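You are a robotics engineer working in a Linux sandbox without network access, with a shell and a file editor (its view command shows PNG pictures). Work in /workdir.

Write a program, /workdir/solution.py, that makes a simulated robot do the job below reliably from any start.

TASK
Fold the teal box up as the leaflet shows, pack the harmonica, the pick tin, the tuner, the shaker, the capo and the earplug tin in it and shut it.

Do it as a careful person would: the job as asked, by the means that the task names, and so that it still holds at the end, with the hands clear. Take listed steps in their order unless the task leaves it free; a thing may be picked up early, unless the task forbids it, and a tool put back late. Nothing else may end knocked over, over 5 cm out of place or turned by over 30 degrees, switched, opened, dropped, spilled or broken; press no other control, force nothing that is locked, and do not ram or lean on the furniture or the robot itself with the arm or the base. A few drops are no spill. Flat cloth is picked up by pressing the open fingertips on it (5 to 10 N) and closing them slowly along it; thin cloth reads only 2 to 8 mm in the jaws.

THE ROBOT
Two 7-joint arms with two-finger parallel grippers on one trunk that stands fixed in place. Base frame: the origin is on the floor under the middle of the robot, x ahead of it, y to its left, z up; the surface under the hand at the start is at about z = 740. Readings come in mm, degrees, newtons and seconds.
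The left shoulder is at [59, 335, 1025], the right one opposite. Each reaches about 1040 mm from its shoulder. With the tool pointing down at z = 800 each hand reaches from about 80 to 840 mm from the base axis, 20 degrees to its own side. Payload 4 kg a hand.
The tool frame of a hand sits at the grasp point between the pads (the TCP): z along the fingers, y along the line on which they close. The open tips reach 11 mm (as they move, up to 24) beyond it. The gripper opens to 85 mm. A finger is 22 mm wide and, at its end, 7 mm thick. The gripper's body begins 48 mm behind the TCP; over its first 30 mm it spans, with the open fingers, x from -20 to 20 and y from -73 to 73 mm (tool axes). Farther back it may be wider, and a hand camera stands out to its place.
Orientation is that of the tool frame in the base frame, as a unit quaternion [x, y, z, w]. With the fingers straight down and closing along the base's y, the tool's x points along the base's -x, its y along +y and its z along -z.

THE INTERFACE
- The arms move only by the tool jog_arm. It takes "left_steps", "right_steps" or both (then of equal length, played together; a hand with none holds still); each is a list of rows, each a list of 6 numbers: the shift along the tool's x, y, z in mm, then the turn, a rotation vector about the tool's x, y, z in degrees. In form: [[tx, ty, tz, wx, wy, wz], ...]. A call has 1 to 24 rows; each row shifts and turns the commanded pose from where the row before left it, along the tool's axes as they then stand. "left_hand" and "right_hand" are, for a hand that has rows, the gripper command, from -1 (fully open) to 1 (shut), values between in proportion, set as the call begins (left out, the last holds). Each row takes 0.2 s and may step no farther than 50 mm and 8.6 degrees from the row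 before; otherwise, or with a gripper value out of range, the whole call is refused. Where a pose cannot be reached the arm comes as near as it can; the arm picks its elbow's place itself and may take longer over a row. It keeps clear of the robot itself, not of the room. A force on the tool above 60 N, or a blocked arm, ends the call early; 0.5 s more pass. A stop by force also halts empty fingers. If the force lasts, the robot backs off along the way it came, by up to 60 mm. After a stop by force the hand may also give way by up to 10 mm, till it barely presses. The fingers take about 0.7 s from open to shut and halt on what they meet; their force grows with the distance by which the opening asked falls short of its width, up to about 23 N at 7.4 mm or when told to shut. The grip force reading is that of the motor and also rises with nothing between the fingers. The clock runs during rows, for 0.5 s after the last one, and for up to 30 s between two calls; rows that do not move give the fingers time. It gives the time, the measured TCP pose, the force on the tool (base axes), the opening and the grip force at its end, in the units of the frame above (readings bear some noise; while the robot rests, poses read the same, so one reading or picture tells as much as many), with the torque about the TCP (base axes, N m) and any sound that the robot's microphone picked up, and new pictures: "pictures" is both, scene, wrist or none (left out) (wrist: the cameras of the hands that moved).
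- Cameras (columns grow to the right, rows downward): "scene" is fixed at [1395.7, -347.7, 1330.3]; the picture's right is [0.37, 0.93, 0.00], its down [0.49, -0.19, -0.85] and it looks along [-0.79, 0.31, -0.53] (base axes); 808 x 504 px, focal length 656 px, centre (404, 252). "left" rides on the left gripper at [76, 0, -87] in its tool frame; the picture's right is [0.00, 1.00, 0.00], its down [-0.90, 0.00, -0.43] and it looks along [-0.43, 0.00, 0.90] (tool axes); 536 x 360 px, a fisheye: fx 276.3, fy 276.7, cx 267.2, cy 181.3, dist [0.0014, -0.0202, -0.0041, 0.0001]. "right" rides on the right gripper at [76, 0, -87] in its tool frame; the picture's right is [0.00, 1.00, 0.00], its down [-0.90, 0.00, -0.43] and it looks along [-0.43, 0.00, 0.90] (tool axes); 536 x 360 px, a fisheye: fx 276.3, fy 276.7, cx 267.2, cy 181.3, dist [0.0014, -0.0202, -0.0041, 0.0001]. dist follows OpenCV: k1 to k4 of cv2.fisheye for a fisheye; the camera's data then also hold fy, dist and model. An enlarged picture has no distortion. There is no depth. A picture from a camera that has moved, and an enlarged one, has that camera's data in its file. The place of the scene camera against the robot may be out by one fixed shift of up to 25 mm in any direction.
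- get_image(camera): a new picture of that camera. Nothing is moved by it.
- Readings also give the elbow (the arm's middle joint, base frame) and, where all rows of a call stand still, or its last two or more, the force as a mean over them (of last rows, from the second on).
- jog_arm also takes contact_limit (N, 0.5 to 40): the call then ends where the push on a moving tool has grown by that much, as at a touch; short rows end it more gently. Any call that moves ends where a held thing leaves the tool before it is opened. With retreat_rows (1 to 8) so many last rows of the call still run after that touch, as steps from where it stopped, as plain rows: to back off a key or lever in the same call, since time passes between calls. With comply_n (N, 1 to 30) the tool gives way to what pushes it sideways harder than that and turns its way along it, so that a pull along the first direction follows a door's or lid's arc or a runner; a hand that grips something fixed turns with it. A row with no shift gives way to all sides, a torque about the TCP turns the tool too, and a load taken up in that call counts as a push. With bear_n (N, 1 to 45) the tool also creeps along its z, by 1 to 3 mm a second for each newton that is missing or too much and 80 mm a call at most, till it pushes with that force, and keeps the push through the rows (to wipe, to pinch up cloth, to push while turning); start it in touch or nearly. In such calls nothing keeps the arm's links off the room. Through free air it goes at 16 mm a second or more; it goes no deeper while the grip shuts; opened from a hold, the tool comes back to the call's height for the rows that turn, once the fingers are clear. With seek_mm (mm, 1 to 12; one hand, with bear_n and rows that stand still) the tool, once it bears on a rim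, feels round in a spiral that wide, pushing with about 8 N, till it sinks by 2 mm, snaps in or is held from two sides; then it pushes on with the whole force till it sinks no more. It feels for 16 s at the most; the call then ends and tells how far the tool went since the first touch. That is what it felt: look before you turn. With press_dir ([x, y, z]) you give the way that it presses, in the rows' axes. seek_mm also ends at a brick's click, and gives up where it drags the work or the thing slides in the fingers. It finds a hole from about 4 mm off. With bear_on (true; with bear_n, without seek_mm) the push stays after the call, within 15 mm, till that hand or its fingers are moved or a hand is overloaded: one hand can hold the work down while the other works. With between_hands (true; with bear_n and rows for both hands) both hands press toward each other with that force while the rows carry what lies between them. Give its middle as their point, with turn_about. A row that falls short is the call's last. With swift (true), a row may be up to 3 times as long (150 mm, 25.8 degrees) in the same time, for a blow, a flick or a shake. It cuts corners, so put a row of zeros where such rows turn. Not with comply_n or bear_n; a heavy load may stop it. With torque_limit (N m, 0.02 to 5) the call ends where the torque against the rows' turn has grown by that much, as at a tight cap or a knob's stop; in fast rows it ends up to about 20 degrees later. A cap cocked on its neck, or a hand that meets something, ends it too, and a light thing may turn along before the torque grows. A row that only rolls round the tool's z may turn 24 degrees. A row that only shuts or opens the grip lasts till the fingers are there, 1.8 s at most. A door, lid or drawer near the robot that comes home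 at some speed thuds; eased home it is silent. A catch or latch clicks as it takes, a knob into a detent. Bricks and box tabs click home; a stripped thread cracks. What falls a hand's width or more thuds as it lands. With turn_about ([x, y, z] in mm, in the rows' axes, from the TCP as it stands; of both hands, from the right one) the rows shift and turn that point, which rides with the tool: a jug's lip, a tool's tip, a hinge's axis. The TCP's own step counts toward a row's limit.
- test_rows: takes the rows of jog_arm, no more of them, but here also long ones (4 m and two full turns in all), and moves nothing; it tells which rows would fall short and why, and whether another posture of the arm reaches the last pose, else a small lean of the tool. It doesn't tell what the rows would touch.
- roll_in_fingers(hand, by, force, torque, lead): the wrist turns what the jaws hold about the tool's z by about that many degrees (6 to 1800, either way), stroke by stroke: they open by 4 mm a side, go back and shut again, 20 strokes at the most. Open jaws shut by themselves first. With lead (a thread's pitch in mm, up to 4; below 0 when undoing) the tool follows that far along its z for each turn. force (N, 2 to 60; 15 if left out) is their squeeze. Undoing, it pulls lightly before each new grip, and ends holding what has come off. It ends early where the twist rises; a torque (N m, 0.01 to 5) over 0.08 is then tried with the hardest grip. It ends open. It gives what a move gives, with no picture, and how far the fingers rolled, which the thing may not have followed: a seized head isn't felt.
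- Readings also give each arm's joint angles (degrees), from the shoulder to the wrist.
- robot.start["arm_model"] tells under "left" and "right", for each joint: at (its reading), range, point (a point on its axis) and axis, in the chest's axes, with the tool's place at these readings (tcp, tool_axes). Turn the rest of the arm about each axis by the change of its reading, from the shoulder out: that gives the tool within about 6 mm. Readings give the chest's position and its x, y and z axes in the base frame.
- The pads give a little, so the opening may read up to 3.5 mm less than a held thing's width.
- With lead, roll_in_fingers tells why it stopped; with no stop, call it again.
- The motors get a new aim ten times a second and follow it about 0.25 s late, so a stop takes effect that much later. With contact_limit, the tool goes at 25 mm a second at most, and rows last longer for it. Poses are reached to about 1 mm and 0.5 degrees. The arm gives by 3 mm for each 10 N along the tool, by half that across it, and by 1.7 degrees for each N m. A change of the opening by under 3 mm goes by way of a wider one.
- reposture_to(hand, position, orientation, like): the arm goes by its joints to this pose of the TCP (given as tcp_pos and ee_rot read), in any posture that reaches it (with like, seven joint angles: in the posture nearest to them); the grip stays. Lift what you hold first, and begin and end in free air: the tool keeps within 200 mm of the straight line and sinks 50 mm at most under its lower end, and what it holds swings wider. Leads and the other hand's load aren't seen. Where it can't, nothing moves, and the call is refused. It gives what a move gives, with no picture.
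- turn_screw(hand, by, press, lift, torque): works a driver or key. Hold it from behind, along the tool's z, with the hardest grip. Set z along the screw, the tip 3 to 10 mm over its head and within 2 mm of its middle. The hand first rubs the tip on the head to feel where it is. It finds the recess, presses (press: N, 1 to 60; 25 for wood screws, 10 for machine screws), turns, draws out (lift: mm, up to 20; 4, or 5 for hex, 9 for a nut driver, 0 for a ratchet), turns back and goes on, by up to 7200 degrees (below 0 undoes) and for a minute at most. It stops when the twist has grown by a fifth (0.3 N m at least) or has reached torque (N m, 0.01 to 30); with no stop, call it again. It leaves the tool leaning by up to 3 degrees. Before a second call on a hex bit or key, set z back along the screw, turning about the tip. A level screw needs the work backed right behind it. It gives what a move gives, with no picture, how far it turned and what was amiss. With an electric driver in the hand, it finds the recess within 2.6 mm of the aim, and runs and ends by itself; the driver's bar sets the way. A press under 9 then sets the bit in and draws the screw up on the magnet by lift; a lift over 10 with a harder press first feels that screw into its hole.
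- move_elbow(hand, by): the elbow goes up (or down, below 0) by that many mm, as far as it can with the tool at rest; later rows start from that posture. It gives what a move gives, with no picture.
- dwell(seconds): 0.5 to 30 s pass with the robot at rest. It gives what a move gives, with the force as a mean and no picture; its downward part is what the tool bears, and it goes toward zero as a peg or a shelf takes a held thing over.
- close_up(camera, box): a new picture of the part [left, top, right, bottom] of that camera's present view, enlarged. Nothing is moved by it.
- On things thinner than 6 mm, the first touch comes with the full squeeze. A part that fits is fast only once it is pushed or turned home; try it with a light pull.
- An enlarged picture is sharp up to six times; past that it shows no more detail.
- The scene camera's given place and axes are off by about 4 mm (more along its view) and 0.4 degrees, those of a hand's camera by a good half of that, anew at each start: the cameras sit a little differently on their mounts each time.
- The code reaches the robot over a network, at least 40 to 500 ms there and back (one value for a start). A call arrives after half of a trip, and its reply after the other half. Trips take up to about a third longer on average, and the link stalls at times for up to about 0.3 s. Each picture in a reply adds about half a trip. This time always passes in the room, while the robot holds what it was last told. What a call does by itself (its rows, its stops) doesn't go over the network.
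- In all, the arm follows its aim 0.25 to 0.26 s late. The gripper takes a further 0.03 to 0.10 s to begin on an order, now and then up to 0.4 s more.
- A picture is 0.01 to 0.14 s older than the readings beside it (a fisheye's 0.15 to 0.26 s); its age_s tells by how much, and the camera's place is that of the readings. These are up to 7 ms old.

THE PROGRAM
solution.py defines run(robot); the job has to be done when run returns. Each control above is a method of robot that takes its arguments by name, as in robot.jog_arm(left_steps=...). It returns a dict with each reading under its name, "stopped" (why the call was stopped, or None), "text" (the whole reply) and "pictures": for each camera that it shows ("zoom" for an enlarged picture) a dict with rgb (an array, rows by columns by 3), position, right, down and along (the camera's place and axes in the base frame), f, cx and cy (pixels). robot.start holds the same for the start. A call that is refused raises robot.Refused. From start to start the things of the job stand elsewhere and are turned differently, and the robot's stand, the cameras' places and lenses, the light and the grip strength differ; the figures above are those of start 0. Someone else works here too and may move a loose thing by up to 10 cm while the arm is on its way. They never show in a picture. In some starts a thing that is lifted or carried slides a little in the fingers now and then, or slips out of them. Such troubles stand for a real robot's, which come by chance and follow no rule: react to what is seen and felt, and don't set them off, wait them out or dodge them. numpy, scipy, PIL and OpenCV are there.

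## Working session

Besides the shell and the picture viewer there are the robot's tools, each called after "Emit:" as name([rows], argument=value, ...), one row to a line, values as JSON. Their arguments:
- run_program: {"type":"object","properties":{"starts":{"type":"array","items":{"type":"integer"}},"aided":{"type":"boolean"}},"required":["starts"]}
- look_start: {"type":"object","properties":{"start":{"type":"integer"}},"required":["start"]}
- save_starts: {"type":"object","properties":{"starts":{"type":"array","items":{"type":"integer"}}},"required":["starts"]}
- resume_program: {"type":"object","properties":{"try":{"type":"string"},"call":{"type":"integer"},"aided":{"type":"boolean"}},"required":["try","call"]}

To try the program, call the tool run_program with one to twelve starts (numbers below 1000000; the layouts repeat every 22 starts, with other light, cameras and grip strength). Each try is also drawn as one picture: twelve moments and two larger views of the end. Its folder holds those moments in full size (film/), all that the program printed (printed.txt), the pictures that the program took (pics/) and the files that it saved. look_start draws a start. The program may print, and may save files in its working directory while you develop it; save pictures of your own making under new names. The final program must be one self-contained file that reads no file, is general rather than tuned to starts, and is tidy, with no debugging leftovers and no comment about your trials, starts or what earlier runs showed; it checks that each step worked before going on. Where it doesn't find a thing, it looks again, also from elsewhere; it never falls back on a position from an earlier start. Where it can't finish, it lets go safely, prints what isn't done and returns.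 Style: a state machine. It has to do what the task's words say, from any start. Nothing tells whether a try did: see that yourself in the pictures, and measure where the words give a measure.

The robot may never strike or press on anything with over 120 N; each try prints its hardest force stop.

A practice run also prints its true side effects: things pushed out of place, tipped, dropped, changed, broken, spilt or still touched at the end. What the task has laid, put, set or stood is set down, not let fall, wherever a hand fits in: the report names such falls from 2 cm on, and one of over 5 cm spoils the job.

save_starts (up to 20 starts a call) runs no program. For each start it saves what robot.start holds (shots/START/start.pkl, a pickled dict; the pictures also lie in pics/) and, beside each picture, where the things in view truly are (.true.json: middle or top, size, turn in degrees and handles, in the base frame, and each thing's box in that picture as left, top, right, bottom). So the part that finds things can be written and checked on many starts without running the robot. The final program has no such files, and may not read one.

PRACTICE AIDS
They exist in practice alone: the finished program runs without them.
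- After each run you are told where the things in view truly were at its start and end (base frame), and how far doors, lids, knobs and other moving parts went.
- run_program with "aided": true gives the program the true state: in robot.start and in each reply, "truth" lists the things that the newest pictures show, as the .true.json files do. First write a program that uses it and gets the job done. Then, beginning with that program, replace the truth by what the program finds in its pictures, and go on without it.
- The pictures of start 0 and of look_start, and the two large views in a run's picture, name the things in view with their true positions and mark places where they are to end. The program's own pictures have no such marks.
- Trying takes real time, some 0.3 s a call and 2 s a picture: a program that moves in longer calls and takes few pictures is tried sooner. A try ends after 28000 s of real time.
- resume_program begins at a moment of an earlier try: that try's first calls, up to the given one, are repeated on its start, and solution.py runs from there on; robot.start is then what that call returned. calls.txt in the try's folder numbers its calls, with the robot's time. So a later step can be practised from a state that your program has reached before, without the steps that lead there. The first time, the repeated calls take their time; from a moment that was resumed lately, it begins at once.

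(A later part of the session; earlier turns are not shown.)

```bash
cd /workdir; cat src/g_cell.py src/h_find.py src/i_handle.py
```

```text
# ---------------------------------------------------------------- the robot at its table

Hold = namedtuple("Hold", "hand point axes force")


class Cell:
    """The robot and what it knows of the table, the box and the things."""

    def __init__(self, robot):
        self.robot, self.readings = robot, dict(robot.start)
        self.arms = self.left, self.right = [Arm(robot, self.readings, name) for name in ("left", "right")]
        self.mounts = {camera: np.zeros(6) for camera in ("left", "right", "scene")}
        self.scene = self.box = self.table = None
        self.place = None       # where the box is to be folded
        self.holding = None     # how a hand now holds the box down
        self.things, self.packed = {}, set()

    def other(self, arm):
        return self.left if arm is self.right else self.right

    def view(self, camera, frame=None):
        """A new picture, or an enlarged part of one, with the hands masked out."""
        if frame is None:
            picture = self.robot.get_image(camera=camera)["pictures"][camera]
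        else:
            picture = self.robot.close_up(camera=camera, box=frame)["pictures"]["zoom"]
        blocks = [arm.pose.place + block @ arm.pose.axes.T for arm in self.arms
                  for block in hand_blocks(arm.opening)[:4 if arm.name == camera else None]]
        return View(picture, self.mounts[camera], blocks)

    def scene_view(self, points):
        """The part of the scene camera's view that holds the points."""
        pixels = self.scene.project(points).clip(0, self.scene.rgb.shape[1::-1])
        frame = np.r_[pixels.min(0), pixels.max(0)].astype(int).tolist()
        return self.view("scene", frame if np.ptp(pixels, axis=0).min() > 30 else None)

    def look(self, *changed):
        """Brings the box's place and folds up to date; the folds `changed` may have moved far."""
        views = [self.scene_view(self.box.point(corners_of((-150, 150), (-180, 300), (0, 70))))]
        views += [self.view(arm.name) for arm in self.arms]
        if not self.track(views, changed):
            raise Failed("the box is not where it was")

    def track(self, views, changed):
        """Follows the box in the views; the packed things go with it."""
        x, y, yaw = self.box.place
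        found = self.box.track(views, changed)
        for thing in map(self.things.get, self.packed):
            turn = self.box["yaw"] - yaw
            thing.place = vec(*laid(thing.place[:2] - (x, y), *self.box.place[:2], turn), thing.place[2] + turn)
        return found

    @property
    def midline(self):
        return 0.0 if self.place is None else self.place[1] + 60

    def rest(self, arm):
        """Takes a hand out of the other one's way."""
        pose = Pose(vec(330, self.midline - 50 + 310 * arm.side, TABLE + 350), pointing(0, 10, 180))
        if norm(arm.pose.place - pose.place) > 20:
            arm.travel(pose, 150)

    def approach(self, arm, point, axes, part=TIP, **options):
        """Brings a hand to a point in the box frame, around the hand that holds the box."""
        start, via = self.box.local(arm.pose.place), []
        if self.holding and abs(start[0] - point[0]) > 70:
            lane = self.holding.point[1] + 115 * arm.side
            via = [self.box.point((u, lane, 0)) for u, v, _ in (start, point) if (lane - v) * arm.side > 0]
        arm.travel(self.box.pose(point, axes, part), via=via, **options)

    def trace(self, arm, points, axes, part=TIP, step=12, **options):
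        """Leads a part of the hand through points in the box frame."""
        return arm.follow([self.box.pose(point, axes, part) for point in points], step, **options)

    def descend(self, arm, point, axes, part=TIP):
        """Comes down on a free spot beside the box, feeling for anything that lies there."""
        self.approach(arm, (*point[:2], max(point[2], 28)), axes, part, opening=0)
        if point[2] < 24 and self.trace(arm, [point], axes, part, contact_limit=6):
            raise Failed("something lies where the fingers have to go")

    def hold(self, hold):
        """Pins the box down with one hand. Gives the other hand."""
        arm = getattr(self, hold.hand)
        if self.holding is not hold:
            self.release()
            away = min(hold.point[1] - 190 * arm.side, 285)
            self.approach(self.other(arm), (0, away, 120), pointing(0), opening=0)
            self.approach(arm, hold.point + 25 * Z, hold.axes, opening=0)
            arm.settle(self.box.pose(hold.point + 6 * Z, hold.axes), within=1.5)
            arm.press(hold.force, arm.plumb() + 0.17 * (hold.point[2] > CARD) * self.box.axes @ Y, wait=1.2, bear_on=True)
            arm.sync()
            self.holding = hold
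            if arm.force[2] < 0.5 * hold.force:
                raise Failed(f"the {arm.name} hand does not bear on the box")
            self.look()
        return self.other(arm)

    def release(self):
        if self.holding:
            arm, self.holding = getattr(self, self.holding.hand), None
            arm.sync()
            arm.shift(-25 * arm.plumb(), step=8)
            arm.shift(50 * Z)

    def let_go(self):
        """Sets down what is carried and lifts both hands clear, the one that holds the box last."""
        for arm in sorted(self.arms, key=lambda arm: bool(self.holding) and self.holding.hand == arm.name):
            pose, arm.taken_at = arm.taken_at, None
            if pose and arm.opening > 10:
                arm.travel(shifted(pose, 25 * Z), step=25)
                arm.follow([pose], contact_limit=10)
            arm.sync()
            if self.holding and self.holding.hand == arm.name:
                self.release()
            if arm.aim.place[2] < TABLE + 200:
                if 4 < arm.opening < 70:
                    arm.grip(arm.opening + 10)
                arm.shift(-40 * arm.aim.axes[:, 2], step=10)
                inward = unit(arm.shoulder - arm.aim.place) * (1, 1, 0) * (arm.stretch(arm.aim) > REACH[1] - 20)
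                arm.shift(130 * Z + 40 * inward, step=25)
# ---------------------------------------------------------------- finding the box and the things

STATIONS = [(430, 170, 390, 10), (680, 150, 390, 32), (560, 130, 300, 5), (340, 150, 300, 0)]  # x, y, height, lean


def tour(cell):
    """Looks over the table from one station after the other, giving all the views so far at each."""
    views = []
    for x, y, height, lean in STATIONS:
        for arm in sorted(cell.arms, key=lambda arm: arm.side * (arm.pose.place[1] - cell.midline)):
            place = vec(x, cell.midline - lean + arm.side * y, TABLE + height)
            arm.travel(Pose(place, pointing(0, lean, 180)), 280, opening=85)
        if not views:
            cell.scene = cell.view("scene")
        views = (views or [cell.scene]) + [cell.view(arm.name) for arm in cell.arms]
        yield views


def calibrate(cell, views):
    """Fits the cameras' mounts to the flat blank, seen by each hand from three sides."""
    x, y, _ = cell.box.place
    views = list(views)
    for arm in cell.arms:
        cell.rest(cell.other(arm))
        for heading, height in ((-80, 170), (0, 260), (80, 170)):
            arm.travel(Pose(vec(min(x, 600) - 20, y + 50, TABLE + height), pointing(heading, 15, 180)), 150)
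            views.append(cell.view(arm.name))
    if cell.box.fit(views, spans=(12, 8, 4, 2, 2), calibrate=True) < 0.6:
        raise Failed("the blank's edges do not fit the pictures")


def spot_things(cell, views):
    """Finds the things that are not packed yet. Tells whether the views show them all."""
    nearest = np.min([np.linalg.norm(MAP - arm.shoulder[:2], axis=2) for arm in cell.arms], 0)
    allowed, missing = (cell.table.margin(MAP) > -8) & (nearest < REACH[1] + WRIST), False
    for name in sorted(KINDS, key=lambda name: name == "harmonica"):
        if name not in cell.packed:
            thing = find_thing(name, views, allowed, cell.things.get(name))
            if not thing:
                missing = True
                continue
            cell.things[name] = thing
        thing = cell.things[name]
        allowed = allowed & (gap_between(rectangle(1, 1), thing.outline(), MAP) > 4)
    return not missing


def survey(cell):
    for arm in cell.arms[::-1]:
        arm.sync()
        arm.shift((TABLE + 380 - arm.aim.place[2]) * Z)
        arm.reposture(Pose(vec(430, 170 * arm.side, TABLE + 390), pointing(0, 10, 180)))
    for views in itertools.islice(tour(cell), 1, None):
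        cell.box = find_blank(views[1:])
        if cell.box:
            cell.box.fit(views[1:], spans=(14, 8, 4))
            cell.box.fit(views, spans=(24, 12, 8, 4), calibrate=True)
            cell.table = Table(views, cell.box)
            if len(cell.table.borders) >= 3 and spot_things(cell, views):
                cell.place = choose_place(cell.table, cell.things.values(), cell.arms)
                return calibrate(cell, views)
    raise Failed("the blank, the table's edges or some of the things are not to be seen")


def look_again(cell):
    for views in tour(cell):
        if cell.track(views, list(PANELS)[1:]) and spot_things(cell, views):
            return
    raise Failed("the box or some of the things are not to be seen")
# ---------------------------------------------------------------- moving the things

CARRY = 96                      # the TCP's height at which a held thing passes over the box's walls


def in_box(cell, thing):
    return cell.box["front wall"] > 80 and gap_between(laid(INSIDE, *cell.box.place), thing.outline()) < -12


def obstacles_for(cell, thing, inside=False):
    """The outlines that a thing and the fingers around it have to keep clear of."""
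    if inside:
        parts = [laid(rectangle(*size), u, v, 0) for size, u, v in (
            ((20, 170), 102, 0), ((20, 170), -102, 0), ((220, 20), 0, -71), ((220, 20), 0, 74))]
    elif cell.box["front wall"] > 80:
        parts = [mirrored([(118, -93), (118, 295)])]
    else:
        parts = [FLAT_OUTLINE * (0.85, 0.9)]
    others = [other.outline() for other in cell.things.values() if other.name != thing.name]
    return others + [laid(part, *cell.box.place) for part in parts]


def plan_grasp(cell, thing, arms):
    """The hand, pose and opening that take a thing from above with room for the fingers, or None."""
    inside = in_box(cell, thing)
    obstacles, options = obstacles_for(cell, thing, inside), []
    for arm, yaw, play in itertools.product(arms, range(0, 180, 15) if thing.round else thing.place[2:], (24, 14, 8)):
        place = vec(*thing.place[:2], yaw)
        pose, gap = grip_pose(arm, thing, place, CARD * inside), clearance(finger_outline(thing, place, play), obstacles)
        if gap > -1 and arm.reaches(pose):
            merit = play + min(gap, 8) - abs(arm.stretch(pose) - 430) / 60 - arm.twist(pose) / 60
            options.append((merit, (arm, pose, grip_width(thing) + play)))
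    return max(options, key=lambda option: option[0], default=(0, None))[1]


def recheck(cell, arm, thing, reach=12, swing=18):
    """Looks at a thing from the hand over it. Gives how far it lies from where it was thought to be."""
    before, views = thing.place, [cell.view(arm.name)]
    if not thing.fit(views, reach, swing).seen or norm(thing.place[:2] - before[:2]) > reach:
        arm.shift(-110 * arm.aim.axes[:, 2], wait=0.4)
        around = vec(*before[:2], TABLE) + corners_of((-160, 160), (-160, 160), [0])
        allowed = (np.linalg.norm(MAP - before[:2], axis=2) < 170) & (cell.table.margin(MAP) > -8)
        found = find_thing(thing.name, [cell.view(arm.name), cell.scene_view(around)], allowed, thing)
        if not found:
            raise Failed(f"the {thing.name} is not where it was")
        thing.place, thing.size = found.place, found.size
        return np.inf
    return norm(thing.place[:2] - before[:2]) + 0.5 * abs(wrap(thing.place[2] - before[2], 180))


def slide(cell, thing):
    """Slides a thing one stroke nearer to where it can be picked up, with the shut fingers on its top."""
    stroke = np.r_[plan_stroke(thing, obstacles_for(cell, thing, in_box(cell, thing)), cell.table, cell.arms), 0]

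    def touch(arm, lean):
        outward = bearing(thing.middle - arm.shoulder)
        top = thing.middle + thing.size[2] / 2 * Z - 2 * unit(stroke)
        return pose_at(top, pointing(outward, lean, outward + 180), (-11, 0, TIP[2]))

    arms = sorted(cell.arms, key=lambda arm: norm(thing.middle + stroke / 2 - arm.shoulder))
    ways = [(arm, lean) for lean in range(10, 71, 5) for arm in arms
            if arm.reaches(touch(arm, lean)) and arm.reaches(shifted(touch(arm, lean), stroke))]
    if not ways:
        raise Failed(f"the {thing.name} is out of reach")
    arm, lean = ways[0]
    cell.rest(cell.other(arm))
    arm.travel(shifted(touch(arm, lean), 45 * Z), travel_height(arm, thing), opening=70)
    if recheck(cell, arm, thing, 16, 45) < 30:
        arm.follow([shifted(touch(arm, lean), 20 * Z)], wait=0.4)
        if recheck(cell, arm, thing) < 8:
            arm.follow([shifted(touch(arm, lean), 6 * Z)], step=4, opening=0)
            arm.press(6, arm.plumb(), wait=1.0)
            arm.press(6, arm.plumb(), [shifted(arm.aim, stroke)], step=7)
            arm.sync()
            arm.shift(30 * Z, step=15)
            thing.place = thing.place + stroke


def travel_height(arm, thing):
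    return 60 if norm((arm.pose.place - thing.middle)[:2]) < 50 else 130


def pick_up(cell, thing, arms):
    """Takes a thing off the table, first sliding it to a better spot if need be. Gives the hand."""
    for _ in range(12):
        grasp = plan_grasp(cell, thing, arms)
        if not grasp:
            slide(cell, thing)
            arms = cell.arms
            continue
        arm, pose, opening = grasp
        cell.rest(cell.other(arm))
        arm.travel(shifted(pose, 60 * Z), travel_height(arm, thing), opening=opening)
        if recheck(cell, arm, thing, 16, 45) > 30 or not (grasp := plan_grasp(cell, thing, [arm])):
            continue
        arm.follow([shifted(grasp[1], (thing.size[2] + 4) * Z)], step=20, opening=grasp[2], wait=0.4)
        if recheck(cell, arm, thing) > 6 or not (grasp := plan_grasp(cell, thing, [arm])):
            continue
        pose = grasp[1]
        arm.sync()
        if not arm.follow([shifted(pose, thing.size[2] * Z), pose], contact_limit=8):
            arm.grip(0)
            if -5 < arm.opening - grip_width(thing) < 3:
                arm.taken_at = pose
                arm.shift(12 * Z, step=6)
                return arm
            arm.grip(grasp[2])
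        arm.shift(60 * Z, step=20)
    raise Failed(f"the {thing.name} could not be picked up")


def way_down(cell, thing, pose):
    """A sideways offset with which the thick part of the fingers passes the rim of the box."""
    across = pose.axes[:, 1]
    ends = [cell.box.local(pose.place + s * (grip_width(thing) / 2 + 14) * across)[:2] for s in (-1, 1)]
    gaps = [gap_between(rectangle(0.1, 0.1), INSIDE, end) for end in ends]
    return (np.clip(gaps[0] + 8, 0, 7) - np.clip(gaps[1] + 8, 0, 7)) * across


def set_down(cell, arm, thing, place, foot):
    """Carries the held thing to a place, allowing for how it sits in the fingers, and lets go once it stands."""
    pose = grip_pose(arm, thing, place, foot)
    aside = way_down(cell, thing, pose) if foot else 0
    arm.travel(shifted(pose, aside + 28 * Z), CARRY if foot else 65, step=25)
    held = Thing(thing.name, (*arm.pose.place[:2], place[2]), thing.size, foot + 28).fit([cell.view(arm.name)], 12, 2)
    if arm.opening < grip_width(thing) - 6:
        raise Failed(f"the {thing.name} slipped out of the fingers")
    if held.seen:
        pose = shifted(pose, -pose.axes[:, 0] * ((held.middle - arm.pose.place) @ pose.axes[:, 0]))
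    arm.sync()
    if not arm.follow([shifted(pose, aside + height * Z) for height in (26, 4)], contact_limit=10):
        arm.follow([shifted(pose, height * Z) for height in (3, -1.5)], contact_limit=10)
    if arm.pose.place[2] > pose.place[2] + 12:
        raise Failed(f"the {thing.name} met something on its way down")
    arm.taken_at = None
    arm.grip(grip_width(thing) + 6)
    thing.place, thing.foot = place, foot
    arm.follow([shifted(pose, 16 * Z), shifted(pose, aside + 30 * Z), shifted(pose, aside + 70 * Z)], step=15)
    arm.shift(25 * Z, opening=70, wait=0.4)
    if recheck(cell, arm, thing) > 12:
        raise Failed(f"the {thing.name} did not stay where it was put")


def sweep(cell):
    """The outlines that the blank covers on its way to where it is folded, and the zone of that work."""
    start = vec(*cell.box.place)
    way = [laid(FLAT_OUTLINE, *(start + k * (cell.place - start))) for k in np.linspace(0.15, 0.9, 7)]
    return way + [laid(WORK_ZONE, *cell.place)]


def parking_place(cell, arm, thing):
    """The nearest place out of the way where this hand can put a thing down, with its cost."""
    others = [other.outline() for other in cell.things.values() if other is not thing]
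    keep_off, options = sweep(cell) + [laid(FLAT_OUTLINE, *cell.box.place)], []
    spots = GRID[within_reach(arm, GRID) & (cell.table.margin(GRID) > 25) & (cell.table.margin(GRID + (0, 55)) > 0)]
    for yaw in range(0, 180, 15):
        outline = thing.outline((0, 0, yaw))
        lack = ((20 - cell.table.margin(spots[:, None] + outline).min(1)).clip(0)
                + (8 - clearance(outline, keep_off, spots)).clip(0) + (26 - clearance(outline, others, spots)).clip(0))
        cost = np.linalg.norm(spots - thing.place[:2], axis=1) + 0.3 * abs(wrap(yaw - thing.place[2], 180)) + 40 * lack
        options.append((cost.min(), (*spots[cost.argmin()], yaw)))
    return min(options)


def in_the_way(cell):
    return [thing for thing in cell.things.values() if clearance(thing.outline(), sweep(cell)) < 1]


def make_room(cell):
    for _ in range(2 * len(KINDS)):
        if not in_the_way(cell):
            return
        moves = [(parking_place(cell, arm, thing)[0] + 0.1 * norm(thing.middle - arm.shoulder)
                  + 1000 * (not plan_grasp(cell, thing, [arm])), thing, arm)
                 for thing in in_the_way(cell) for arm in cell.arms]
        _, thing, arm = min(moves, key=lambda move: move[0])
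        arm = pick_up(cell, thing, [arm])
        set_down(cell, arm, thing, vec(*parking_place(cell, arm, thing)[1]), 0)
    raise Failed("things still lie in the way")


def free_slot(cell, thing):
    """The thing's own place in the box or, if something lies there, the nearest free one."""
    u, v, turn, _ = SLOTS[thing.name]
    shifts = corners_of(range(-150, 151, 2), range(-100, 101, 2))
    shifts = shifts[(abs(shifts + (u, v)) < (75, 45)).all(1)]
    spots, obstacles, options = laid(shifts + (u, v), *cell.box.place), obstacles_for(cell, thing, True), []
    for extra in (0, 90):
        place = (0, 0, cell.box["yaw"] + turn + extra)
        gap = np.minimum(clearance(thing.outline(place), obstacles, spots) - 2,
                         clearance(finger_outline(thing, place, 6), obstacles, spots))
        cost = np.linalg.norm(shifts, axis=1) + extra / 3 + 5 * (-gap).clip(0) ** 2
        options.append((cost.min(), gap[cost.argmin()], (*spots[cost.argmin()], place[2])))
    _, gap, place = min(options)
    if gap < -3:
        raise Failed(f"there is no room in the box for the {thing.name}")
    return vec(*place)


def pack(cell):
    cell.release()
    while ready := [cell.things[name] for name in SLOTS if name not in cell.packed and SLOTS[name].after <= cell.packed]:
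        thing = min(ready, key=lambda thing: (not plan_grasp(cell, thing, cell.arms), thing.place[0]))
        arm = pick_up(cell, thing, cell.arms)
        arm.travel(shifted(grip_pose(arm, thing, free_slot(cell, thing), CARD), 60 * Z), CARRY, step=25)
        cell.look()
        set_down(cell, arm, thing, free_slot(cell, thing), CARD)
        cell.packed.add(thing.name)
    cell.rest(cell.left)
    cell.approach(cell.right, (-60, 0, 120), pointing(0), opening=85)
    views = [cell.view("right")]
    cell.packed = {name for name, thing in cell.things.items() if thing.fit(views, 8, 9).seen and in_box(cell, thing)}
    if len(cell.packed) < len(KINDS):
        raise Failed("not to be seen in the box: " + ", ".join(KINDS.keys() - cell.packed))
```

```bash
cd /workdir; cat src/j_fold.py src/k_shut.py src/l_machine.py
```

```text
# ---------------------------------------------------------------- folding

UPRIGHT = pointing(0)
CROSSWISE = pointing(-90)
HOLD_FOR_SIDES = Hold("left", vec(0, 45, CARD), pointing(0, 22, 90), 35)
HOLD_FOR_BACK_EARS = Hold("right", vec(0, -35, CARD), pointing(0, 22, -90), 30)
HOLD_FOR_FRONT = Hold("left", vec(0, 25, CARD), pointing(90, 20, 90), 35)
HOLD_FOR_FLAPS = Hold("right", vec(0, 175, CARD), pointing(0, 35, -90), 35)
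RAISED = 17                     # from this angle on, a fingertip fits under a panel


def centre(cell):
    """Slides the flat blank under both hands to where they reach all of it."""
    grips = {cell.left: ((0, 200, 7), pointing(0, 10, 90)), cell.right: ((0, -40, 7), pointing(0, 10, -90))}
    for attempt in range(7):
        make_room(cell)
        for arm in sorted(cell.arms, key=lambda arm: arm.pose.place[2]):
            arm.travel(shifted(cell.box.pose(*grips[arm]), 80 * Z), opening=0)
        cell.look()
        start = vec(*cell.box.place)
        miss = cell.place - start
        if (abs(miss) < vec(7, 6, 2.5) * (1 + attempt / 4)).all():
            return
        if in_the_way(cell):
            continue
        miss *= min(1.15, 150 / (norm(miss[:2]) + 3.5 * abs(miss[2])))
        move_together({arm: [shifted(cell.box.pose(*grips[arm]), h * Z) for h in (45, 15, 3, 0)] for arm in grips})
        move_together({arm: [arm.aim] * 4 for arm in grips}, bear_n=8)
        count = int(np.clip((norm(miss[:2]) + 3.5 * abs(miss[2])) / 7, 6, MAX_ROWS))
        stages = [Box(*(start + (k + 1) / count * miss)) for k in range(count)]
        sunk = {arm: (arm.aim.place - cell.box.pose(*grips[arm]).place) * Z for arm in grips}
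        move_together({arm: [shifted(box.pose(*grips[arm]), sunk[arm]) for box in stages] for arm in grips}, bear_n=8)
        move_together({arm: [shifted(arm.aim, h * Z) for h in (8, 20, 50, 85)] for arm in grips})
        cell.box = Box(*(start + 0.75 * miss))      # the fingers slip on the card
    raise Failed("the blank does not follow the hands")


def crease(cell, hold, name, least, fold, *arguments):
    """Works on a crease until its panel stays up at `least` degrees or more."""
    for _ in range(3):
        if cell.box[name] < least:
            fold(cell, cell.hold(hold), *arguments)
            cell.look(name)
    if cell.box[name] < least:
        raise Failed(f"the {name} springs back to {cell.box[name]:.0f} degrees")


def lift_edge(cell, arm, hinge, outward, width, axes, force, stages=(15, 35, 55), run_up=0):
    """Raises a flat panel by friction: the fingers push its edge toward the crease and go up on an arc."""
    def ray(angle):
        c, s = cos_sin(angle)
        return cell.box.axes @ (c * outward + s * Z)

    beside = vec(*hinge, 4) + (width + 18) * outward
    cell.descend(arm, beside + run_up * outward, axes)
    cell.trace(arm, [beside], axes)
    arm.settle(cell.box.pose(beside, axes))
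    if not arm.shift(-6 * Z, step=1, contact_limit=2):
        arm.shift(1.5 * Z)
    arm.press(force, -ray(0), [shifted(arm.aim, 0.3 * Z)], wait=1.0)
    for start, end in zip((0, *stages), stages):
        arc = [shifted(arm.aim, width * (ray(angle) - ray(start))) for angle in np.linspace(start, end, 7)[1:]]
        arm.press(force, -ray((start + end) / 2), arc)
    arm.sync()
    arm.shift(0.8 * width * ray(0) + 8 * Z, step=12)
    arm.sync()


def fold_side(cell, arm, s):
    """Bends a side wall well past upright and keeps it there until the crease has set."""
    def arc(*angles):
        return [(s * (107.5 + 38 * c + 1.5 * n), -20, 1.5 + 38 * n - 1.5 * c) for c, n in map(cos_sin, angles)]

    if cell.box[SIDES[s] + " side"] < RAISED:
        lift_edge(cell, arm, (96.5 * s, 10), s * X, 47.2, UPRIGHT, 14)
        cell.look(SIDES[s] + " side")
    else:
        cell.descend(arm, (160 * s, 10, 8), UPRIGHT)
    cell.trace(arm, [(160 * s, 10, 8), (128 * s, -5, 12), *arc(90, 105, 120, 135, 145)], UPRIGHT)
    arm.settle(arm.aim)
    arm.follow([], wait=4.6)
    cell.trace(arm, [*arc(135, 115, 90), (130 * s, -20, 42), (130 * s, -20, 85)], UPRIGHT, wait=0.2)


def fold_ear(cell, arm, s, end):
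    """Sweeps an ear round the corner of the box (end: -1 at the front, 1 at the back) until its crease has set."""
    def behind(angle, height, gap=0):
        c, n = cos_sin(angle)
        radius, offset = 44 - 2 * end, min(11 * abs(c) + 8.8 * n * (angle > 20) + 1.5, 14) + gap
        point = (s * (97.5 - radius * n + offset * c), end * (68.2 + radius * c + offset * n), height)
        return point, pointing(0, 0 if gap else s * 4 * max(0, 1 - angle / 90))

    cell.descend(arm, *behind(0, 8, gap=24))
    arm.follow([cell.box.pose(*behind(angle, 8)) for angle in np.linspace(0, 156, 15)], 15, wait=3.2)
    way_back = [(140, 12), (120, 20), (100, 30), (80, 40), (65, 50), (60, 90)]
    arm.follow([cell.box.pose(*behind(*spot)) for spot in way_back], 20, wait=0.2)


def straighten_side(cell, arm, s):
    cell.descend(arm, (140 * s, -10, 30), UPRIGHT)
    cell.trace(arm, [(107 * s, -10, 30), (107 * s, -10, 30), (130 * s, -10, 30)], UPRIGHT, step=6)
    arm.shift(60 * Z, wait=0.2)


def sides(cell):
    for s, name in SIDES.items():
        crease(cell, HOLD_FOR_SIDES, name + " side", 70, fold_side, s)


def ears(cell):
    for s in (1, -1):
        crease(cell, HOLD_FOR_SIDES, SIDES[s] + " front ear", 78, fold_ear, s, -1)
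    for s in (1, -1):
        crease(cell, HOLD_FOR_BACK_EARS, SIDES[s] + " back ear", 74, fold_ear, s, 1)


def roll_over(cell, arm):
    """Raises the front wall with one finger, rolls its inner half over the ears with the other, and pinches."""
    def straddle(v, w, lean, opening):
        return (0, v, w), pointing(0, lean, -90), (0, opening / 2, tip_length(opening))

    cell.approach(arm, *straddle(-150, 90, 30, 46), opening=46)
    arm.settle(cell.box.pose(*straddle(-150, 32, 55, 46)), within=1.5)
    arm.follow([cell.box.pose(*straddle(v, w, 55, 46)) for v, w in ((-110, 32), (-74, 35))], 8)
    for stage in ((-75, 32, 38, 43), (-77, 29, 24, 39), (-77, 26, 16, 36), (-76, 20, 8, 34), (-74, 5, 0, 34)):
        if arm.follow([cell.box.pose(*straddle(*stage))], 4, 4, stage[3], contact_limit=28) or arm.force[2] > 38:
            raise Failed("the front wall jams as it is rolled over")
    arm.follow([cell.box.pose(*straddle(-74, 5, 0, 24))], 4, opening=24)
    cell.trace(arm, [(0, -65, 5)], UPRIGHT, step=1, opening=0, wait=1.4)
    if arm.opening > 13:
        cell.trace(arm, [(0, -70, 7)], UPRIGHT, step=1, wait=2.0)
    thickness = arm.opening
    arm.grip(30)
    arm.shift(70 * Z)
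    if not 5 < thickness < 13:
        raise Failed(f"the rolled front wall is {thickness:.0f} mm thick")


def front_wall(cell):
    box = cell.box
    arm = cell.hold(HOLD_FOR_FRONT)
    for s, name in SIDES.items():
        if box[name + " side"] < 82:
            straighten_side(cell, arm, s)
    if box["front wall"] < RAISED and box["wall top"] + box["inner wall"] < 45:
        lift_edge(cell, arm, (0, -120), -Y, 49, CROSSWISE, 16)
        cell.trace(arm, [(0, -185, 8), (0, -150, 10), (0, -128, 28), (0, -107, 30)], CROSSWISE, step=8)
        cell.trace(arm, [(0, -125, 35), (0, -165, 35), (0, -165, 85)], CROSSWISE, wait=0.2)
        cell.look("inner wall")
        if box["wall top"] + box["inner wall"] < 45:
            raise Failed("the inner wall did not come up")
    if box["front wall"] < RAISED:
        lift_edge(cell, arm, (0, -71.5), -Y, 50, CROSSWISE, 16, run_up=25)
        arm.shift(40 * Z, wait=0.2)
        cell.look("front wall")
        if box["front wall"] < RAISED:
            raise Failed("the front wall did not come up")
    if box["front wall"] < 80:
        roll_over(cell, arm)
    cell.approach(arm, (0, -67, 62), CROSSWISE, opening=0)
    arm.settle(arm.aim)
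    arm.press(25, -Z, wait=1.6)
    arm.sync()
    height = box.local(arm.pose.place)[2] - TIP[2]
    arm.shift(60 * Z, step=20, wait=0.2)
    box.state.update({name: 90.0 for name in PANELS if name.endswith(("side", "front ear", "front wall", "top", "inner wall"))})
    cell.look("front wall")
    if box["front wall"] < 82 or not 45 < height < 54:
        raise Failed("the front wall's tabs are not home")


def fold_wing(cell, arm, s):
    """Presses a wing flat on the lid for as long as leaves it leaning in a little."""
    axes, again = pointing(0, 10 - 10 * s, 180), cell.box[SIDES[s] + " wing"] > 70
    if cell.box[SIDES[s] + " wing"] < RAISED:
        lift_edge(cell, arm, (91.9 * s, 192), s * X, 38.8, UPRIGHT, 13, (20, 50))
    else:
        cell.descend(arm, (145 * s, 192, 7), UPRIGHT)
    cell.trace(arm, [(145 * s, 192, 7), (122 * s, 192, 8), (102 * s, 192, 22)], UPRIGHT, step=15)
    v = 205 + 5 * s
    cell.trace(arm, [(84 * s, v, 24), (70 * s, v, 18), (68 * s, v, 5)], axes, step=25, wait=2.0 if again else 3.0 - 0.6 * s)
    cell.trace(arm, [(72 * s, v, 25), (92 * s, v, 32), (112 * s, v, 32), (112 * s, v, 85)], axes, step=18, wait=0.2)


def fold_flap(cell, arm):
    """Bends the flap only to upright, so that it keeps the spring that later holds the lid shut."""
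    if cell.box["flap"] < RAISED:
        lift_edge(cell, arm, (0, 251.6), Y, 38.4, CROSSWISE, 15, (20, 50))
    else:
        cell.descend(arm, (0, 304, 7), CROSSWISE)
    cell.trace(arm, [(0, 304, 7), (0, 282, 8), (0, 262, 22), (0, 255, 24)], CROSSWISE, wait=1.6)
    cell.trace(arm, [(0, 290, 24), (0, 290, 85)], CROSSWISE, step=20, wait=0.2)


def lid_flaps(cell):
    for s, name in SIDES.items():
        crease(cell, HOLD_FOR_BACK_EARS, name + " back ear", 74, fold_ear, s, 1)
    crease(cell, HOLD_FOR_FLAPS, "near wing", 88, fold_wing, -1)
    crease(cell, HOLD_FOR_FLAPS, "flap", 40, fold_flap)
    crease(cell, HOLD_FOR_FLAPS, "far wing", 88, fold_wing, 1)
# ---------------------------------------------------------------- shutting

HOLD_FOR_LID = Hold("right", vec(0, -75, 50), pointing(-90, 28, -90), 22)
LEADING_EDGE = (-11, 0, TIP[2])
# The fingertip's way (v, w, lean) behind the lid: it raises the lid, slides down to the back wall,
# where a push turns that wall rather than the lid, and then takes both over the box.
RAISE_LID = [(228, 54, 28), (207, 81, 28), (183, 100, 28), (163, 107, 30), (139, 100, 33), (122.5, 20, 35)]
RAISE_BACK_WALL = [(119, 37, 33), (114.5, 53, 31), (101.5, 69.5, 29), (85, 79, 28), (63, 83.5, 28), (31.5, 80.5, 28),
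                   (23, 78.5, 30)]


def ray(angle):
    return vec(0, *cos_sin(angle))


def behind_lid(box, v, w, lean):
    return box.pose((0, v, w), pointing(90, lean, 90), LEADING_EDGE)


def around_flap(box, slope, bend):
    """The open hand with one fingertip on the flap and one on the lid, for a slope of the lid and bend of the flap."""
    tip = vec(0, 71.5, 2) + 47.1 * ray(88) + 133 * ray(slope) + 25 * ray(slope + bend) + 1.5 * ray(slope + bend - 90)
    c, s = cos_sin(bend)
    lean = np.degrees(np.arcsin((25 * s + 1.5 - 1.5 * c) / 45)) - 180 + slope
    return box.pose(tip, pointing(0, lean, -90), (0, 22.5, tip_length(45)))


def loosen_lid(cell, arm):
    """Lifts the flat lid by its flap, so that it stays high enough for the fingers to get behind it."""
    axes, part, hinge = pointing(0, 15, 90), (0, 4.5, TIP[2]), vec(0, 118.6, 2)
    cell.descend(arm, (0, 286, 15), axes, part)
    arm.settle(arm.aim)
    cell.trace(arm, [(0, 252, 15)], axes, part, 8)
    cell.trace(arm, [hinge + 134.5 * ray(angle) for angle in np.linspace(12, 72, 9)], axes, part, 20, wait=0.8)
    way_back = [hinge + radius * ray(angle) for radius, angle in ((137, 58), (142, 45), (165, 35), (175, 35), (200, 43))]
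    cell.trace(arm, way_back, axes, part, 20, wait=0.2)


def bring_lid_over(cell):
    box = cell.box
    if box["back wall"] < RAISED:
        crease(cell, HOLD_FOR_LID, "lid", 22, loosen_lid)
    arm = cell.hold(HOLD_FOR_LID)
    cell.approach(arm, (0, 265, 140), pointing(90))
    arm.follow([behind_lid(box, 256, 48, 5), behind_lid(box, 233, 48, 28)], 20)
    arm.follow([behind_lid(box, *spot) for spot in RAISE_LID], 12, 5)
    arm.follow([behind_lid(box, *spot) for spot in RAISE_BACK_WALL], 7)
    cell.right.sync()
    cell.right.shift(box.axes @ vec(-4, -8, 18), step=6)
    cell.holding = None
    cell.trace(cell.right, [(0, -120, 110)], HOLD_FOR_LID.axes, step=30)
    arm.follow([behind_lid(box, 20.5, 77, 32)], 3, 5)
    cell.trace(cell.right, [(0, -110, 150)], pointing(0, 10, -90), step=45, opening=45, wait=0.2)
    box.state.update({"back wall": 90.0, "lid": 64.0, "near back ear": 90.0, "far back ear": 90.0})
    cell.look("lid")
    if not 145 < box["back wall"] + box["lid"] < 163:
        raise Failed("the lid did not come over the box")


def tuck_flap(cell):
    """The right hand bends the flap in behind the front wall while the left one backs the box."""
    box, left, right = cell.box, cell.left, cell.right
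    right.settle(shifted(around_flap(box, 155, 42), 25 * Z))
    right.follow([around_flap(box, 155, 42)], 8)
    left.follow([behind_lid(box, v, w, 25) for v, w in ((50, 95), (90, 70), (88, 38), (74, 38))], 15)
    right.follow([around_flap(box, 155, bend) for bend in range(50, 121, 10)], 4)
    right.follow([around_flap(box, *stage) for stage in ((160, 119), (164, 117), (167, 114))], 4)
    on_lid = (0, -22.5, tip_length(45))
    right.follow([box.pose((0, v, w), pointing(0, lean, -90), on_lid)
                  for v, w, lean in ((-28, 71, 18), (-34, 66, 8), (-36, 56, 0))], 4)
    cell.trace(right, [(0, -36, 47)], UPRIGHT, on_lid, 2, wait=2.0)
    left.shift(box.axes @ vec(0, 30, 10), step=8)
    right.shift(14 * Z, step=2)
    for arm in cell.arms:
        cell.approach(arm, (0, 170 * arm.side, 150), pointing(0, 15, 90 * arm.side))


def shut(cell):
    cell.look()
    bring_lid_over(cell)
    tuck_flap(cell)
    cell.right.call("dwell", seconds=4)
    cell.box.state.update({"back wall": 89.0, "lid": 91.0, "flap": 90.0})
    cell.look("lid")
    if cell.box["back wall"] + cell.box["lid"] < 175:
        raise Failed("the lid does not stay shut")
# ---------------------------------------------------------------- the state machine

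State = namedtuple("State", "work goal following recovery")
STATES = {
    "survey": State(survey, "find the box and the things", "make room", None),
    "make room": State(make_room, "move things out of the way", "centre", "look again"),
    "centre": State(centre, "slide the blank within reach", "sides", "clear again"),
    "sides": State(sides, "fold the sides up", "ears", "clear again"),
    "ears": State(ears, "fold the ears in", "front wall", "clear again"),
    "front wall": State(front_wall, "roll the front wall over the ears", "lid flaps", "clear again"),
    "lid flaps": State(lid_flaps, "fold the lid's wings and flap", "pack", "clear again"),
    "pack": State(pack, "pack the things", "shut", "look again"),
    "shut": State(shut, "shut the lid", "done", "look again"),
    "look again": State(look_again, "find the box and the things again", None, None),
    "clear again": State(lambda cell: look_again(cell) or make_room(cell), "make room again", None, None),
}
ATTEMPTS = 5


def let_go(cell):
    for _ in range(2):
        try:
            return cell.let_go()
        except (Failed, cell.robot.Refused) as trouble:
            print(f"While letting go: {trouble}.")


def run_from(cell, state):
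    """Runs the states in turn. A recovery state leads back to the state that failed."""
    pending, failures = state, Counter()
    while state != "done":
        try:
            STATES[state].work(cell)
            state = pending = STATES[state].following or pending
        except (Failed, cell.robot.Refused) as trouble:
            print(f"Trying to {STATES[state].goal}: {trouble}.")
            let_go(cell)
            failures[state] += 1
            if failures[state] == ATTEMPTS:
                break
            state = STATES[state].recovery or state
    return pending


def run(robot):
    state = run_from(Cell(robot), "survey")
    if state == "done":
        print("The box is folded, packed and shut.")
    while state != "done":
        print(f"Not done: {STATES[state].goal}.")
        state = STATES[state].following
```

```bash
cd /workdir; cat dev/build.py dev/debug.py dev/ed.py dev/st.sh dev/lg.sh dev/t6.py dev/t7.py dev/ld.py
```

```text
"""python dev/build.py [final] [override] [stop=STATE] [maxfail=N] [exp=FILE] [probe=f1,f2] [resume=RUNDIR:STATE[:k] | resume=RUNDIR:CALL] [at=CALL]"""
import sys,glob,pickle,base64
A=dict((a.split('=')+[1])[:2] for a in sys.argv[1:])
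s='\n\n'.join(open(f).read() for f in sorted(glob.glob('/workdir/src/*.py')))
if 'final' not in A:
    res=None
    if 'resume' in A:
        d,st,*k=A['resume'].split(':')
        sn=[x for x in pickle.load(open(f'/workdir/runs/{d}/dbg.pkl','rb'))['snaps'] if (x[1]==st and len(x)==3) or str(x[0])==st][int(k[0]) if k else 0][:3]
        if 'at' in A: sn=(int(A['at']),)+sn[1:]
        print('resume at call',sn[0],sn[1]);res=base64.b64encode(pickle.dumps(sn))
    s+=f"\nOVERRIDE={'override' in A};PROBE={A.get('probe')!r};STOP={A.get('stop')!r};MAXFAIL={A.get('maxfail',99)};RESUME={res!r}\n"+open('/workdir/dev/debug.py').read()
    if 'exp' in A: s+=open(A['exp']).read()
compile(s,'s','exec');open('/workdir/solution.py','w').write(s);print(len(s.split('\n')),'lines')


# ================================================================ development hooks
import pickle, base64, sys, traceback, time, copy
np.set_printoptions(suppress=True, precision=1, linewidth=220)
class Dbg:
    n = 0; truth = {}; fresh = {}; views = []; looks = []; snaps = []; t = 0; fits = []
LOG = open('log.txt', 'w', buffering=1)
def log(*a): print(f'[{Dbg.n} {Dbg.t:.0f}s]', *a, file=LOG)
KNOWN = ('time', 'stops so far', 'left_', 'right_', 'chest', 'left joints allow', 'right joints allow')
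def short(n): return ''.join(w[0] for w in n.replace('wing', 'Wing').split())
def tname(n): return n.replace('teal box ', '').replace('left', 'near').replace('right', 'far').replace('lid ', '')
def where():
    return '/'.join(dict.fromkeys(f'{f.name}' for f in traceback.extract_stack() if f.name not in ('<module>', 'run', 'run_from', 'w', 'g', 'call', 'follow', 'where', 'main') and f.filename == where.__code__.co_filename))
class Rob:
    def __init__(s, r): s.r = r; s.start = r.start; s.Refused = r.Refused
    def __getattr__(s, f):
        def g(**k):
            Dbg.n += 1
            r = getattr(s.r, f)(**k); Dbg.t = r.get('time', Dbg.t)
            for t in [t for t in r.get('truth') or [] if t['name'].startswith('teal box') or t['name'] in KINDS]: Dbg.truth[tname(t['name'])] = Dbg.fresh[tname(t['name'])] = t
            if f not in ('get_image', 'close_up'):
                ex = [l for l in r['text'].split('\n') if not l.startswith(KNOWN) and 'as much as was asked' not in l]
                o = ''; c = getattr(Dbg, 'cell', None)
                for h in ('left', 'right'):
                    if h + '_steps' in k and c and c.box:
                        R = Rotation.from_quat(r[h + '_ee_rot']).as_matrix()
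                        o += f" {h[0].upper()} tip {c.box.local(vec(*r[h + '_tcp_pos']) + 24 * R[:, 2])} F {vec(*r[h + '_contact_force']) @ c.box.axes} g {r[h + '_gripper_width']:.0f} e {vec(*r[h + '_elbow']).astype(int)}"
                log('  .', where(), ' '.join(o.split()), ('!! ' + ' / '.join(ex)[:300]) if ex else '')
                if PROBE and any(p in where() for p in PROBE.split(',')) and f == 'jog_arm':
                    Dbg.fresh = {}; c.scene_view(c.box.point(corners_of((-120, 120), (-150, 30) if 'front' in where() else (-90, 140), (0, 90))))
                    log('    probe', f'v{len(Dbg.views) - 1}', ' '.join(f"{short(k)}={t['now']:.0f}" for k, t in sorted(Dbg.fresh.items()) if abs(t.get('now', 0)) > 2))
            return r
        return g
_init = View.__init__
def init(s, picture, mount, blocks):
    _init(s, picture, mount, blocks); s.id = len(Dbg.views)
    cam = [c for c, m in Dbg.cell.mounts.items() if m is mount][0]
    Dbg.views.append(dict(n=Dbg.n, cam=cam, pic={k: v for k, v in picture.items() if k != 'rgb'}, blocks=blocks, truth=dict(Dbg.truth), where=where(),
                          jpg=cv2.imencode('.jpg', picture['rgb'], [cv2.IMWRITE_JPEG_QUALITY, 97, cv2.IMWRITE_JPEG_SAMPLING_FACTOR, cv2.IMWRITE_JPEG_SAMPLING_FACTOR_444])[1]))
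View.__init__ = init
_track = Box.track
def track(s, views, *a):
    before = dict(s.state); t0 = time.process_time(); ok = _track(s, views, *a); T = {k: t['now'] for k, t in Dbg.fresh.items() if 'now' in t}
    if 'teal box' in Dbg.fresh:
        b = Dbg.fresh['teal box']; T.update(x=b['centre'][0], y=b['centre'][1], yaw=b['yaw'])
    Dbg.fresh = {}
    Dbg.looks.append(dict(views=[v.id for v in views], args=a, before=before, after=dict(s.state), truth=T, where=where(), n=Dbg.n))
    log('LOOK', where(), f'v{views[0].id}', [short(x) for x in a[0]][:3], ok, f"q {getattr(s, 'share', 0):.2f} {time.process_time() - t0:.1f}s", ' '.join(f"{short(k) if k in PANELS else k}={v:.0f}" + (f"({T[k]:.0f})" if k in T and abs(T[k] - v) > 1.6 else '') for k, v in s.state.items() if abs(v) > 2 or abs(T.get(k, 0)) > 2))
    if OVERRIDE: s.state.update(T); return True
    return ok
Box.track = track
_tfit = Thing.fit
def tfit(s, views, *a):
    b = s.place.copy(); _tfit(s, views, *a); t = Dbg.truth.get(s.name); w = where()
    Dbg.fits.append(dict(name=s.name, before=b, after=s.place.copy(), size=s.size, foot=s.foot, score=s.score, views=[v.id for v in views], truth=t, where=w, args=a))
    if s.seen or 'find_thing' not in w:
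        log(' fit', w.replace('/tfit', ''), f'v{views[-1].id}', s.name, s.place, f'{s.score:.2f}', f"err {s.place[:2] - t['centre'][:2]} {wrap(s.place[2] - t['yaw'], 180):.0f} z {t['foot_top_z']} tilt {t['tilt']}" if t else '')
    return s
Thing.fit = tfit
def snap(cell, name, *extra):
    d = dict(box=cell.box and dict(cell.box.state), table=cell.table and dict(cell.table.__dict__), place=cell.place, mounts=cell.mounts, packed=cell.packed,
             things={n: (t.place, t.size, t.foot) for n, t in cell.things.items()}, holding=[k for k, v in globals().items() if v is cell.holding and k.startswith('HOLD')], aims=[tuple(a.aim) for a in cell.arms])
    Dbg.snaps.append((Dbg.n, name, copy.deepcopy(d), *extra)); Dbg.state = name
_look = Cell.look
def look(s, *a, **k):
    r = _look(s, *a, **k); snap(s, Dbg.state, 'look'); return r
Cell.look = look
def prep(cell): pass
def wrapped(name, work):
    def w(cell):
        snap(cell, name); log('STATE', name, cell.place)
        if name == STOP or Dbg.fails > MAXFAIL: raise SystemExit
        try: work(cell)
        except (Failed, cell.robot.Refused) as e: log('FAILED', name, e); Dbg.fails += 1; raise
    return w
Dbg.fails = 0
for k, v in STATES.items(): STATES[k] = v._replace(work=wrapped(k, v.work))
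def run(robot):
    robot = Rob(robot); state = 'survey'
    extra = 'left_tcp_pos' not in robot.start
    if extra: robot.start = robot.dwell(seconds=.5)
    cell = Dbg.cell = Cell(robot)
    try:
        if RESUME:
            Dbg.n, state, d = pickle.loads(base64.b64decode(RESUME))
            Dbg.n += extra; cell.box = Box(0, 0, 0); cell.box.state = d['box']; cell.table = Table.__new__(Table); cell.table.__dict__ = d['table']
            cell.place, cell.mounts, cell.packed = d['place'], d['mounts'], d['packed']
            cell.things = {n: Thing(n, *t) for n, t in d['things'].items()}; cell.holding = globals()[d['holding'][0]] if d['holding'] else None
            for a, p in zip(cell.arms, d['aims']): a.aim = Pose(*p)
            cell.scene = cell.view('scene'); Dbg.state = state; prep(cell)
        state = run_from(cell, state); log('END', state); print('END', state)
    except SystemExit: log('END stopped')
    except Exception: log('END crash', traceback.format_exc()); print(traceback.format_exc()[-600:])
    pickle.dump(dict(views=Dbg.views, looks=Dbg.looks, snaps=Dbg.snaps, mounts=cell.mounts, fits=Dbg.fits), open('dbg.pkl', 'wb'))
def sub(f,a,b):
    import glob
    f=glob.glob(f'/workdir/src/{f}_*.py')[0] if len(f)==1 else f
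    s=open(f).read(); assert s.count(a)==1,(f,a,s.count(a)); open(f,'w').write(s.replace(a,b))
def between(f,a,b,new):
    import glob
    f=glob.glob(f'/workdir/src/{f}_*.py')[0]
    s=open(f).read(); i=s.index(a); j=s.index(b,i+1) if b else len(s); open(f,'w').write(s[:i]+new+s[j:])
#!/bin/bash
for d in /workdir/runs/$1*; do echo "== $(basename $d): $(grep STATE $d/log.txt | sed -E 's/^\[([0-9]+) .*STATE ([a-z ]+) .*/\2@\1/; s/ N.*@/@/' | tr '\n' ',')"; grep "FAILED\|END\|!!" $d/log.txt | sed -E 's/ e \[[^]]*\]//g; s/; the commanded pose is now the measured one//; s/ +/ /g' | cut -c1-200; done
#!/bin/bash
# lg.sh RUN from to : move lines between call numbers
awk -v a=$2 -v b=$3 '{n=substr($1,2)+0} n>=a && n<=b' /workdir/runs/$1/log.txt | grep -v 'find_thing' | sed -E 's/\] +\. ([a-z_<>]+\/)*([a-z_]+\/[a-z_]+)/] \2/; s/; the commanded pose is now the measured one//; s/\[ /[/g' | ( [ -z "$4" ] && sed -E 's/ e \[[^]]*\]//g' || cat ) | cut -c1-230
from ld import *
# t6.py RUN k cols i j ...
r=runs(sys.argv[1])[0];k=float(sys.argv[2]);ims=[]
for i in sys.argv[4:]:
    v=r.view(int(i));im=v.picture['rgb'].copy();im[v.clear<.5]=im[v.clear<.5]//2+np.uint8([60,0,0]);s=536/im.shape[1]
    ims.append(cv2.resize(im,None,fx=s,fy=s,interpolation=cv2.INTER_AREA))
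mont(ims,int(sys.argv[3]),k=k)
from ld import *
import time
from multiprocessing import Pool
cv2.setNumThreads(1)
def short(n): return ''.join(w[0] for w in n.replace('wing','Wing').split()) if n in PANELS else n
def job(d):
    r=Run(d);out=[r.name];box=None;prev=None;sh=[];tt=0
    for L in r.looks:
        B={k:v for k,v in L['before'].items() if k in PANELS or k in('x','y','yaw')}
        if box is None: box=Box(0,0,0);box.state=dict(B)
        else: box.state.update({k:v for k,v in B.items() if abs(v-prev[k])>1e-6})
        T={k:v for k,v in L['truth'].items() if k in B};prev=dict(L['after'],**T) if L.get('override',True) else L['after']
        ch=list(L['args'][0]);box.locked=box['wall top']>80 and 'front wall' not in ch[:1] or (len(ch)>8 and box['wall top']>80)
        if 'override' not in L:
            if ch==['inner wall']: ch=['front wall','wall top']
            if len(ch)==1 and ch[0].endswith('side'): ch=beyond(ch[0])
            if len(ch)>8: ch=[c for c in box.loose if c!='inner wall']
        vs=[r.view(i) for i in L['views']];t0=time.process_time()
        ok=box.track(vs,ch,*([48] if 'centre' in L['where'] else []));tt+=time.process_time()-t0;sh.append(box.share)
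        bad=[f"{short(k)}={box[k]:.0f}({v:.0f})" for k,v in T.items() if abs(box[k]-v)>(1.6 if k not in PANELS else 4)]
        if bad or not ok: out.append(f"  {L['n']} v{L['views'][0]} {L['where'][:22]} {[short(c) for c in ch][:3]} {ok} {box.share:.2f} "+' '.join(bad))
        if not ok or any(abs(box[k]-v)>12 for k,v in T.items()): box.state.update(T)
    return '\n'.join(out)+f'\n  n={len(sh)} share {np.sort(sh)[:3]} time {tt:.0f}'
for o in Pool(2).imap(job,[d for p in sys.argv[1:] for d in sorted(glob.glob(f'/workdir/runs/{p}*'))]): print(o,flush=True)
import sys,glob;sys.path.insert(0,'/workdir/dev')
from data import *
for f in sorted(glob.glob('/workdir/src/*.py')): exec(compile(open(f).read(),f,'exec'))
np.set_printoptions(suppress=True,precision=2,linewidth=200)
def mkview(d,mounts):
    tag,c,p,T,h=d
    bl=[b@h[0][1].T+h[0][0] for b in hand_blocks(h[1])[:4]] if h else []
    return View(p,mounts[c],bl)
def draw(v,box,k=2):
    im=cv2.resize(v.picture['rgb'],None,fx=k,fy=k);im[cv2.resize(v.clear,None,fx=k,fy=k)<.5]//=2
    e=box.edges();pts,px,_=box.rims(v,e);g,vis,t,a=box.find_rims(v,e,2)
    for p,gg,vv in zip(px,g,vis):
        if vv: cv2.circle(im,tuple(int(x) for x in (p+.5)*k),1,(255,255,0) if gg else (255,0,0),-1)
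    return im
class Run:
    def __init__(s,d):
        s.name=d.split('/')[-1];s.__dict__.update(pickle.load(open(d+'/dbg.pkl','rb')));s.c={}
    def view(s,i):
        if i not in s.c:
            v=s.views[i];s.c[i]=View(dict(v['pic'],rgb=cv2.imdecode(v['jpg'],1)),s.mounts[v['cam']],v['blocks'])
            if len(s.c)>12: s.c.pop(next(iter(s.c)))
        return s.c[i]
def runs(*pats): return [Run(d) for p in pats for d in sorted(glob.glob(f'/workdir/runs/{p}*')) if glob.glob(d+'/dbg.pkl')]
```

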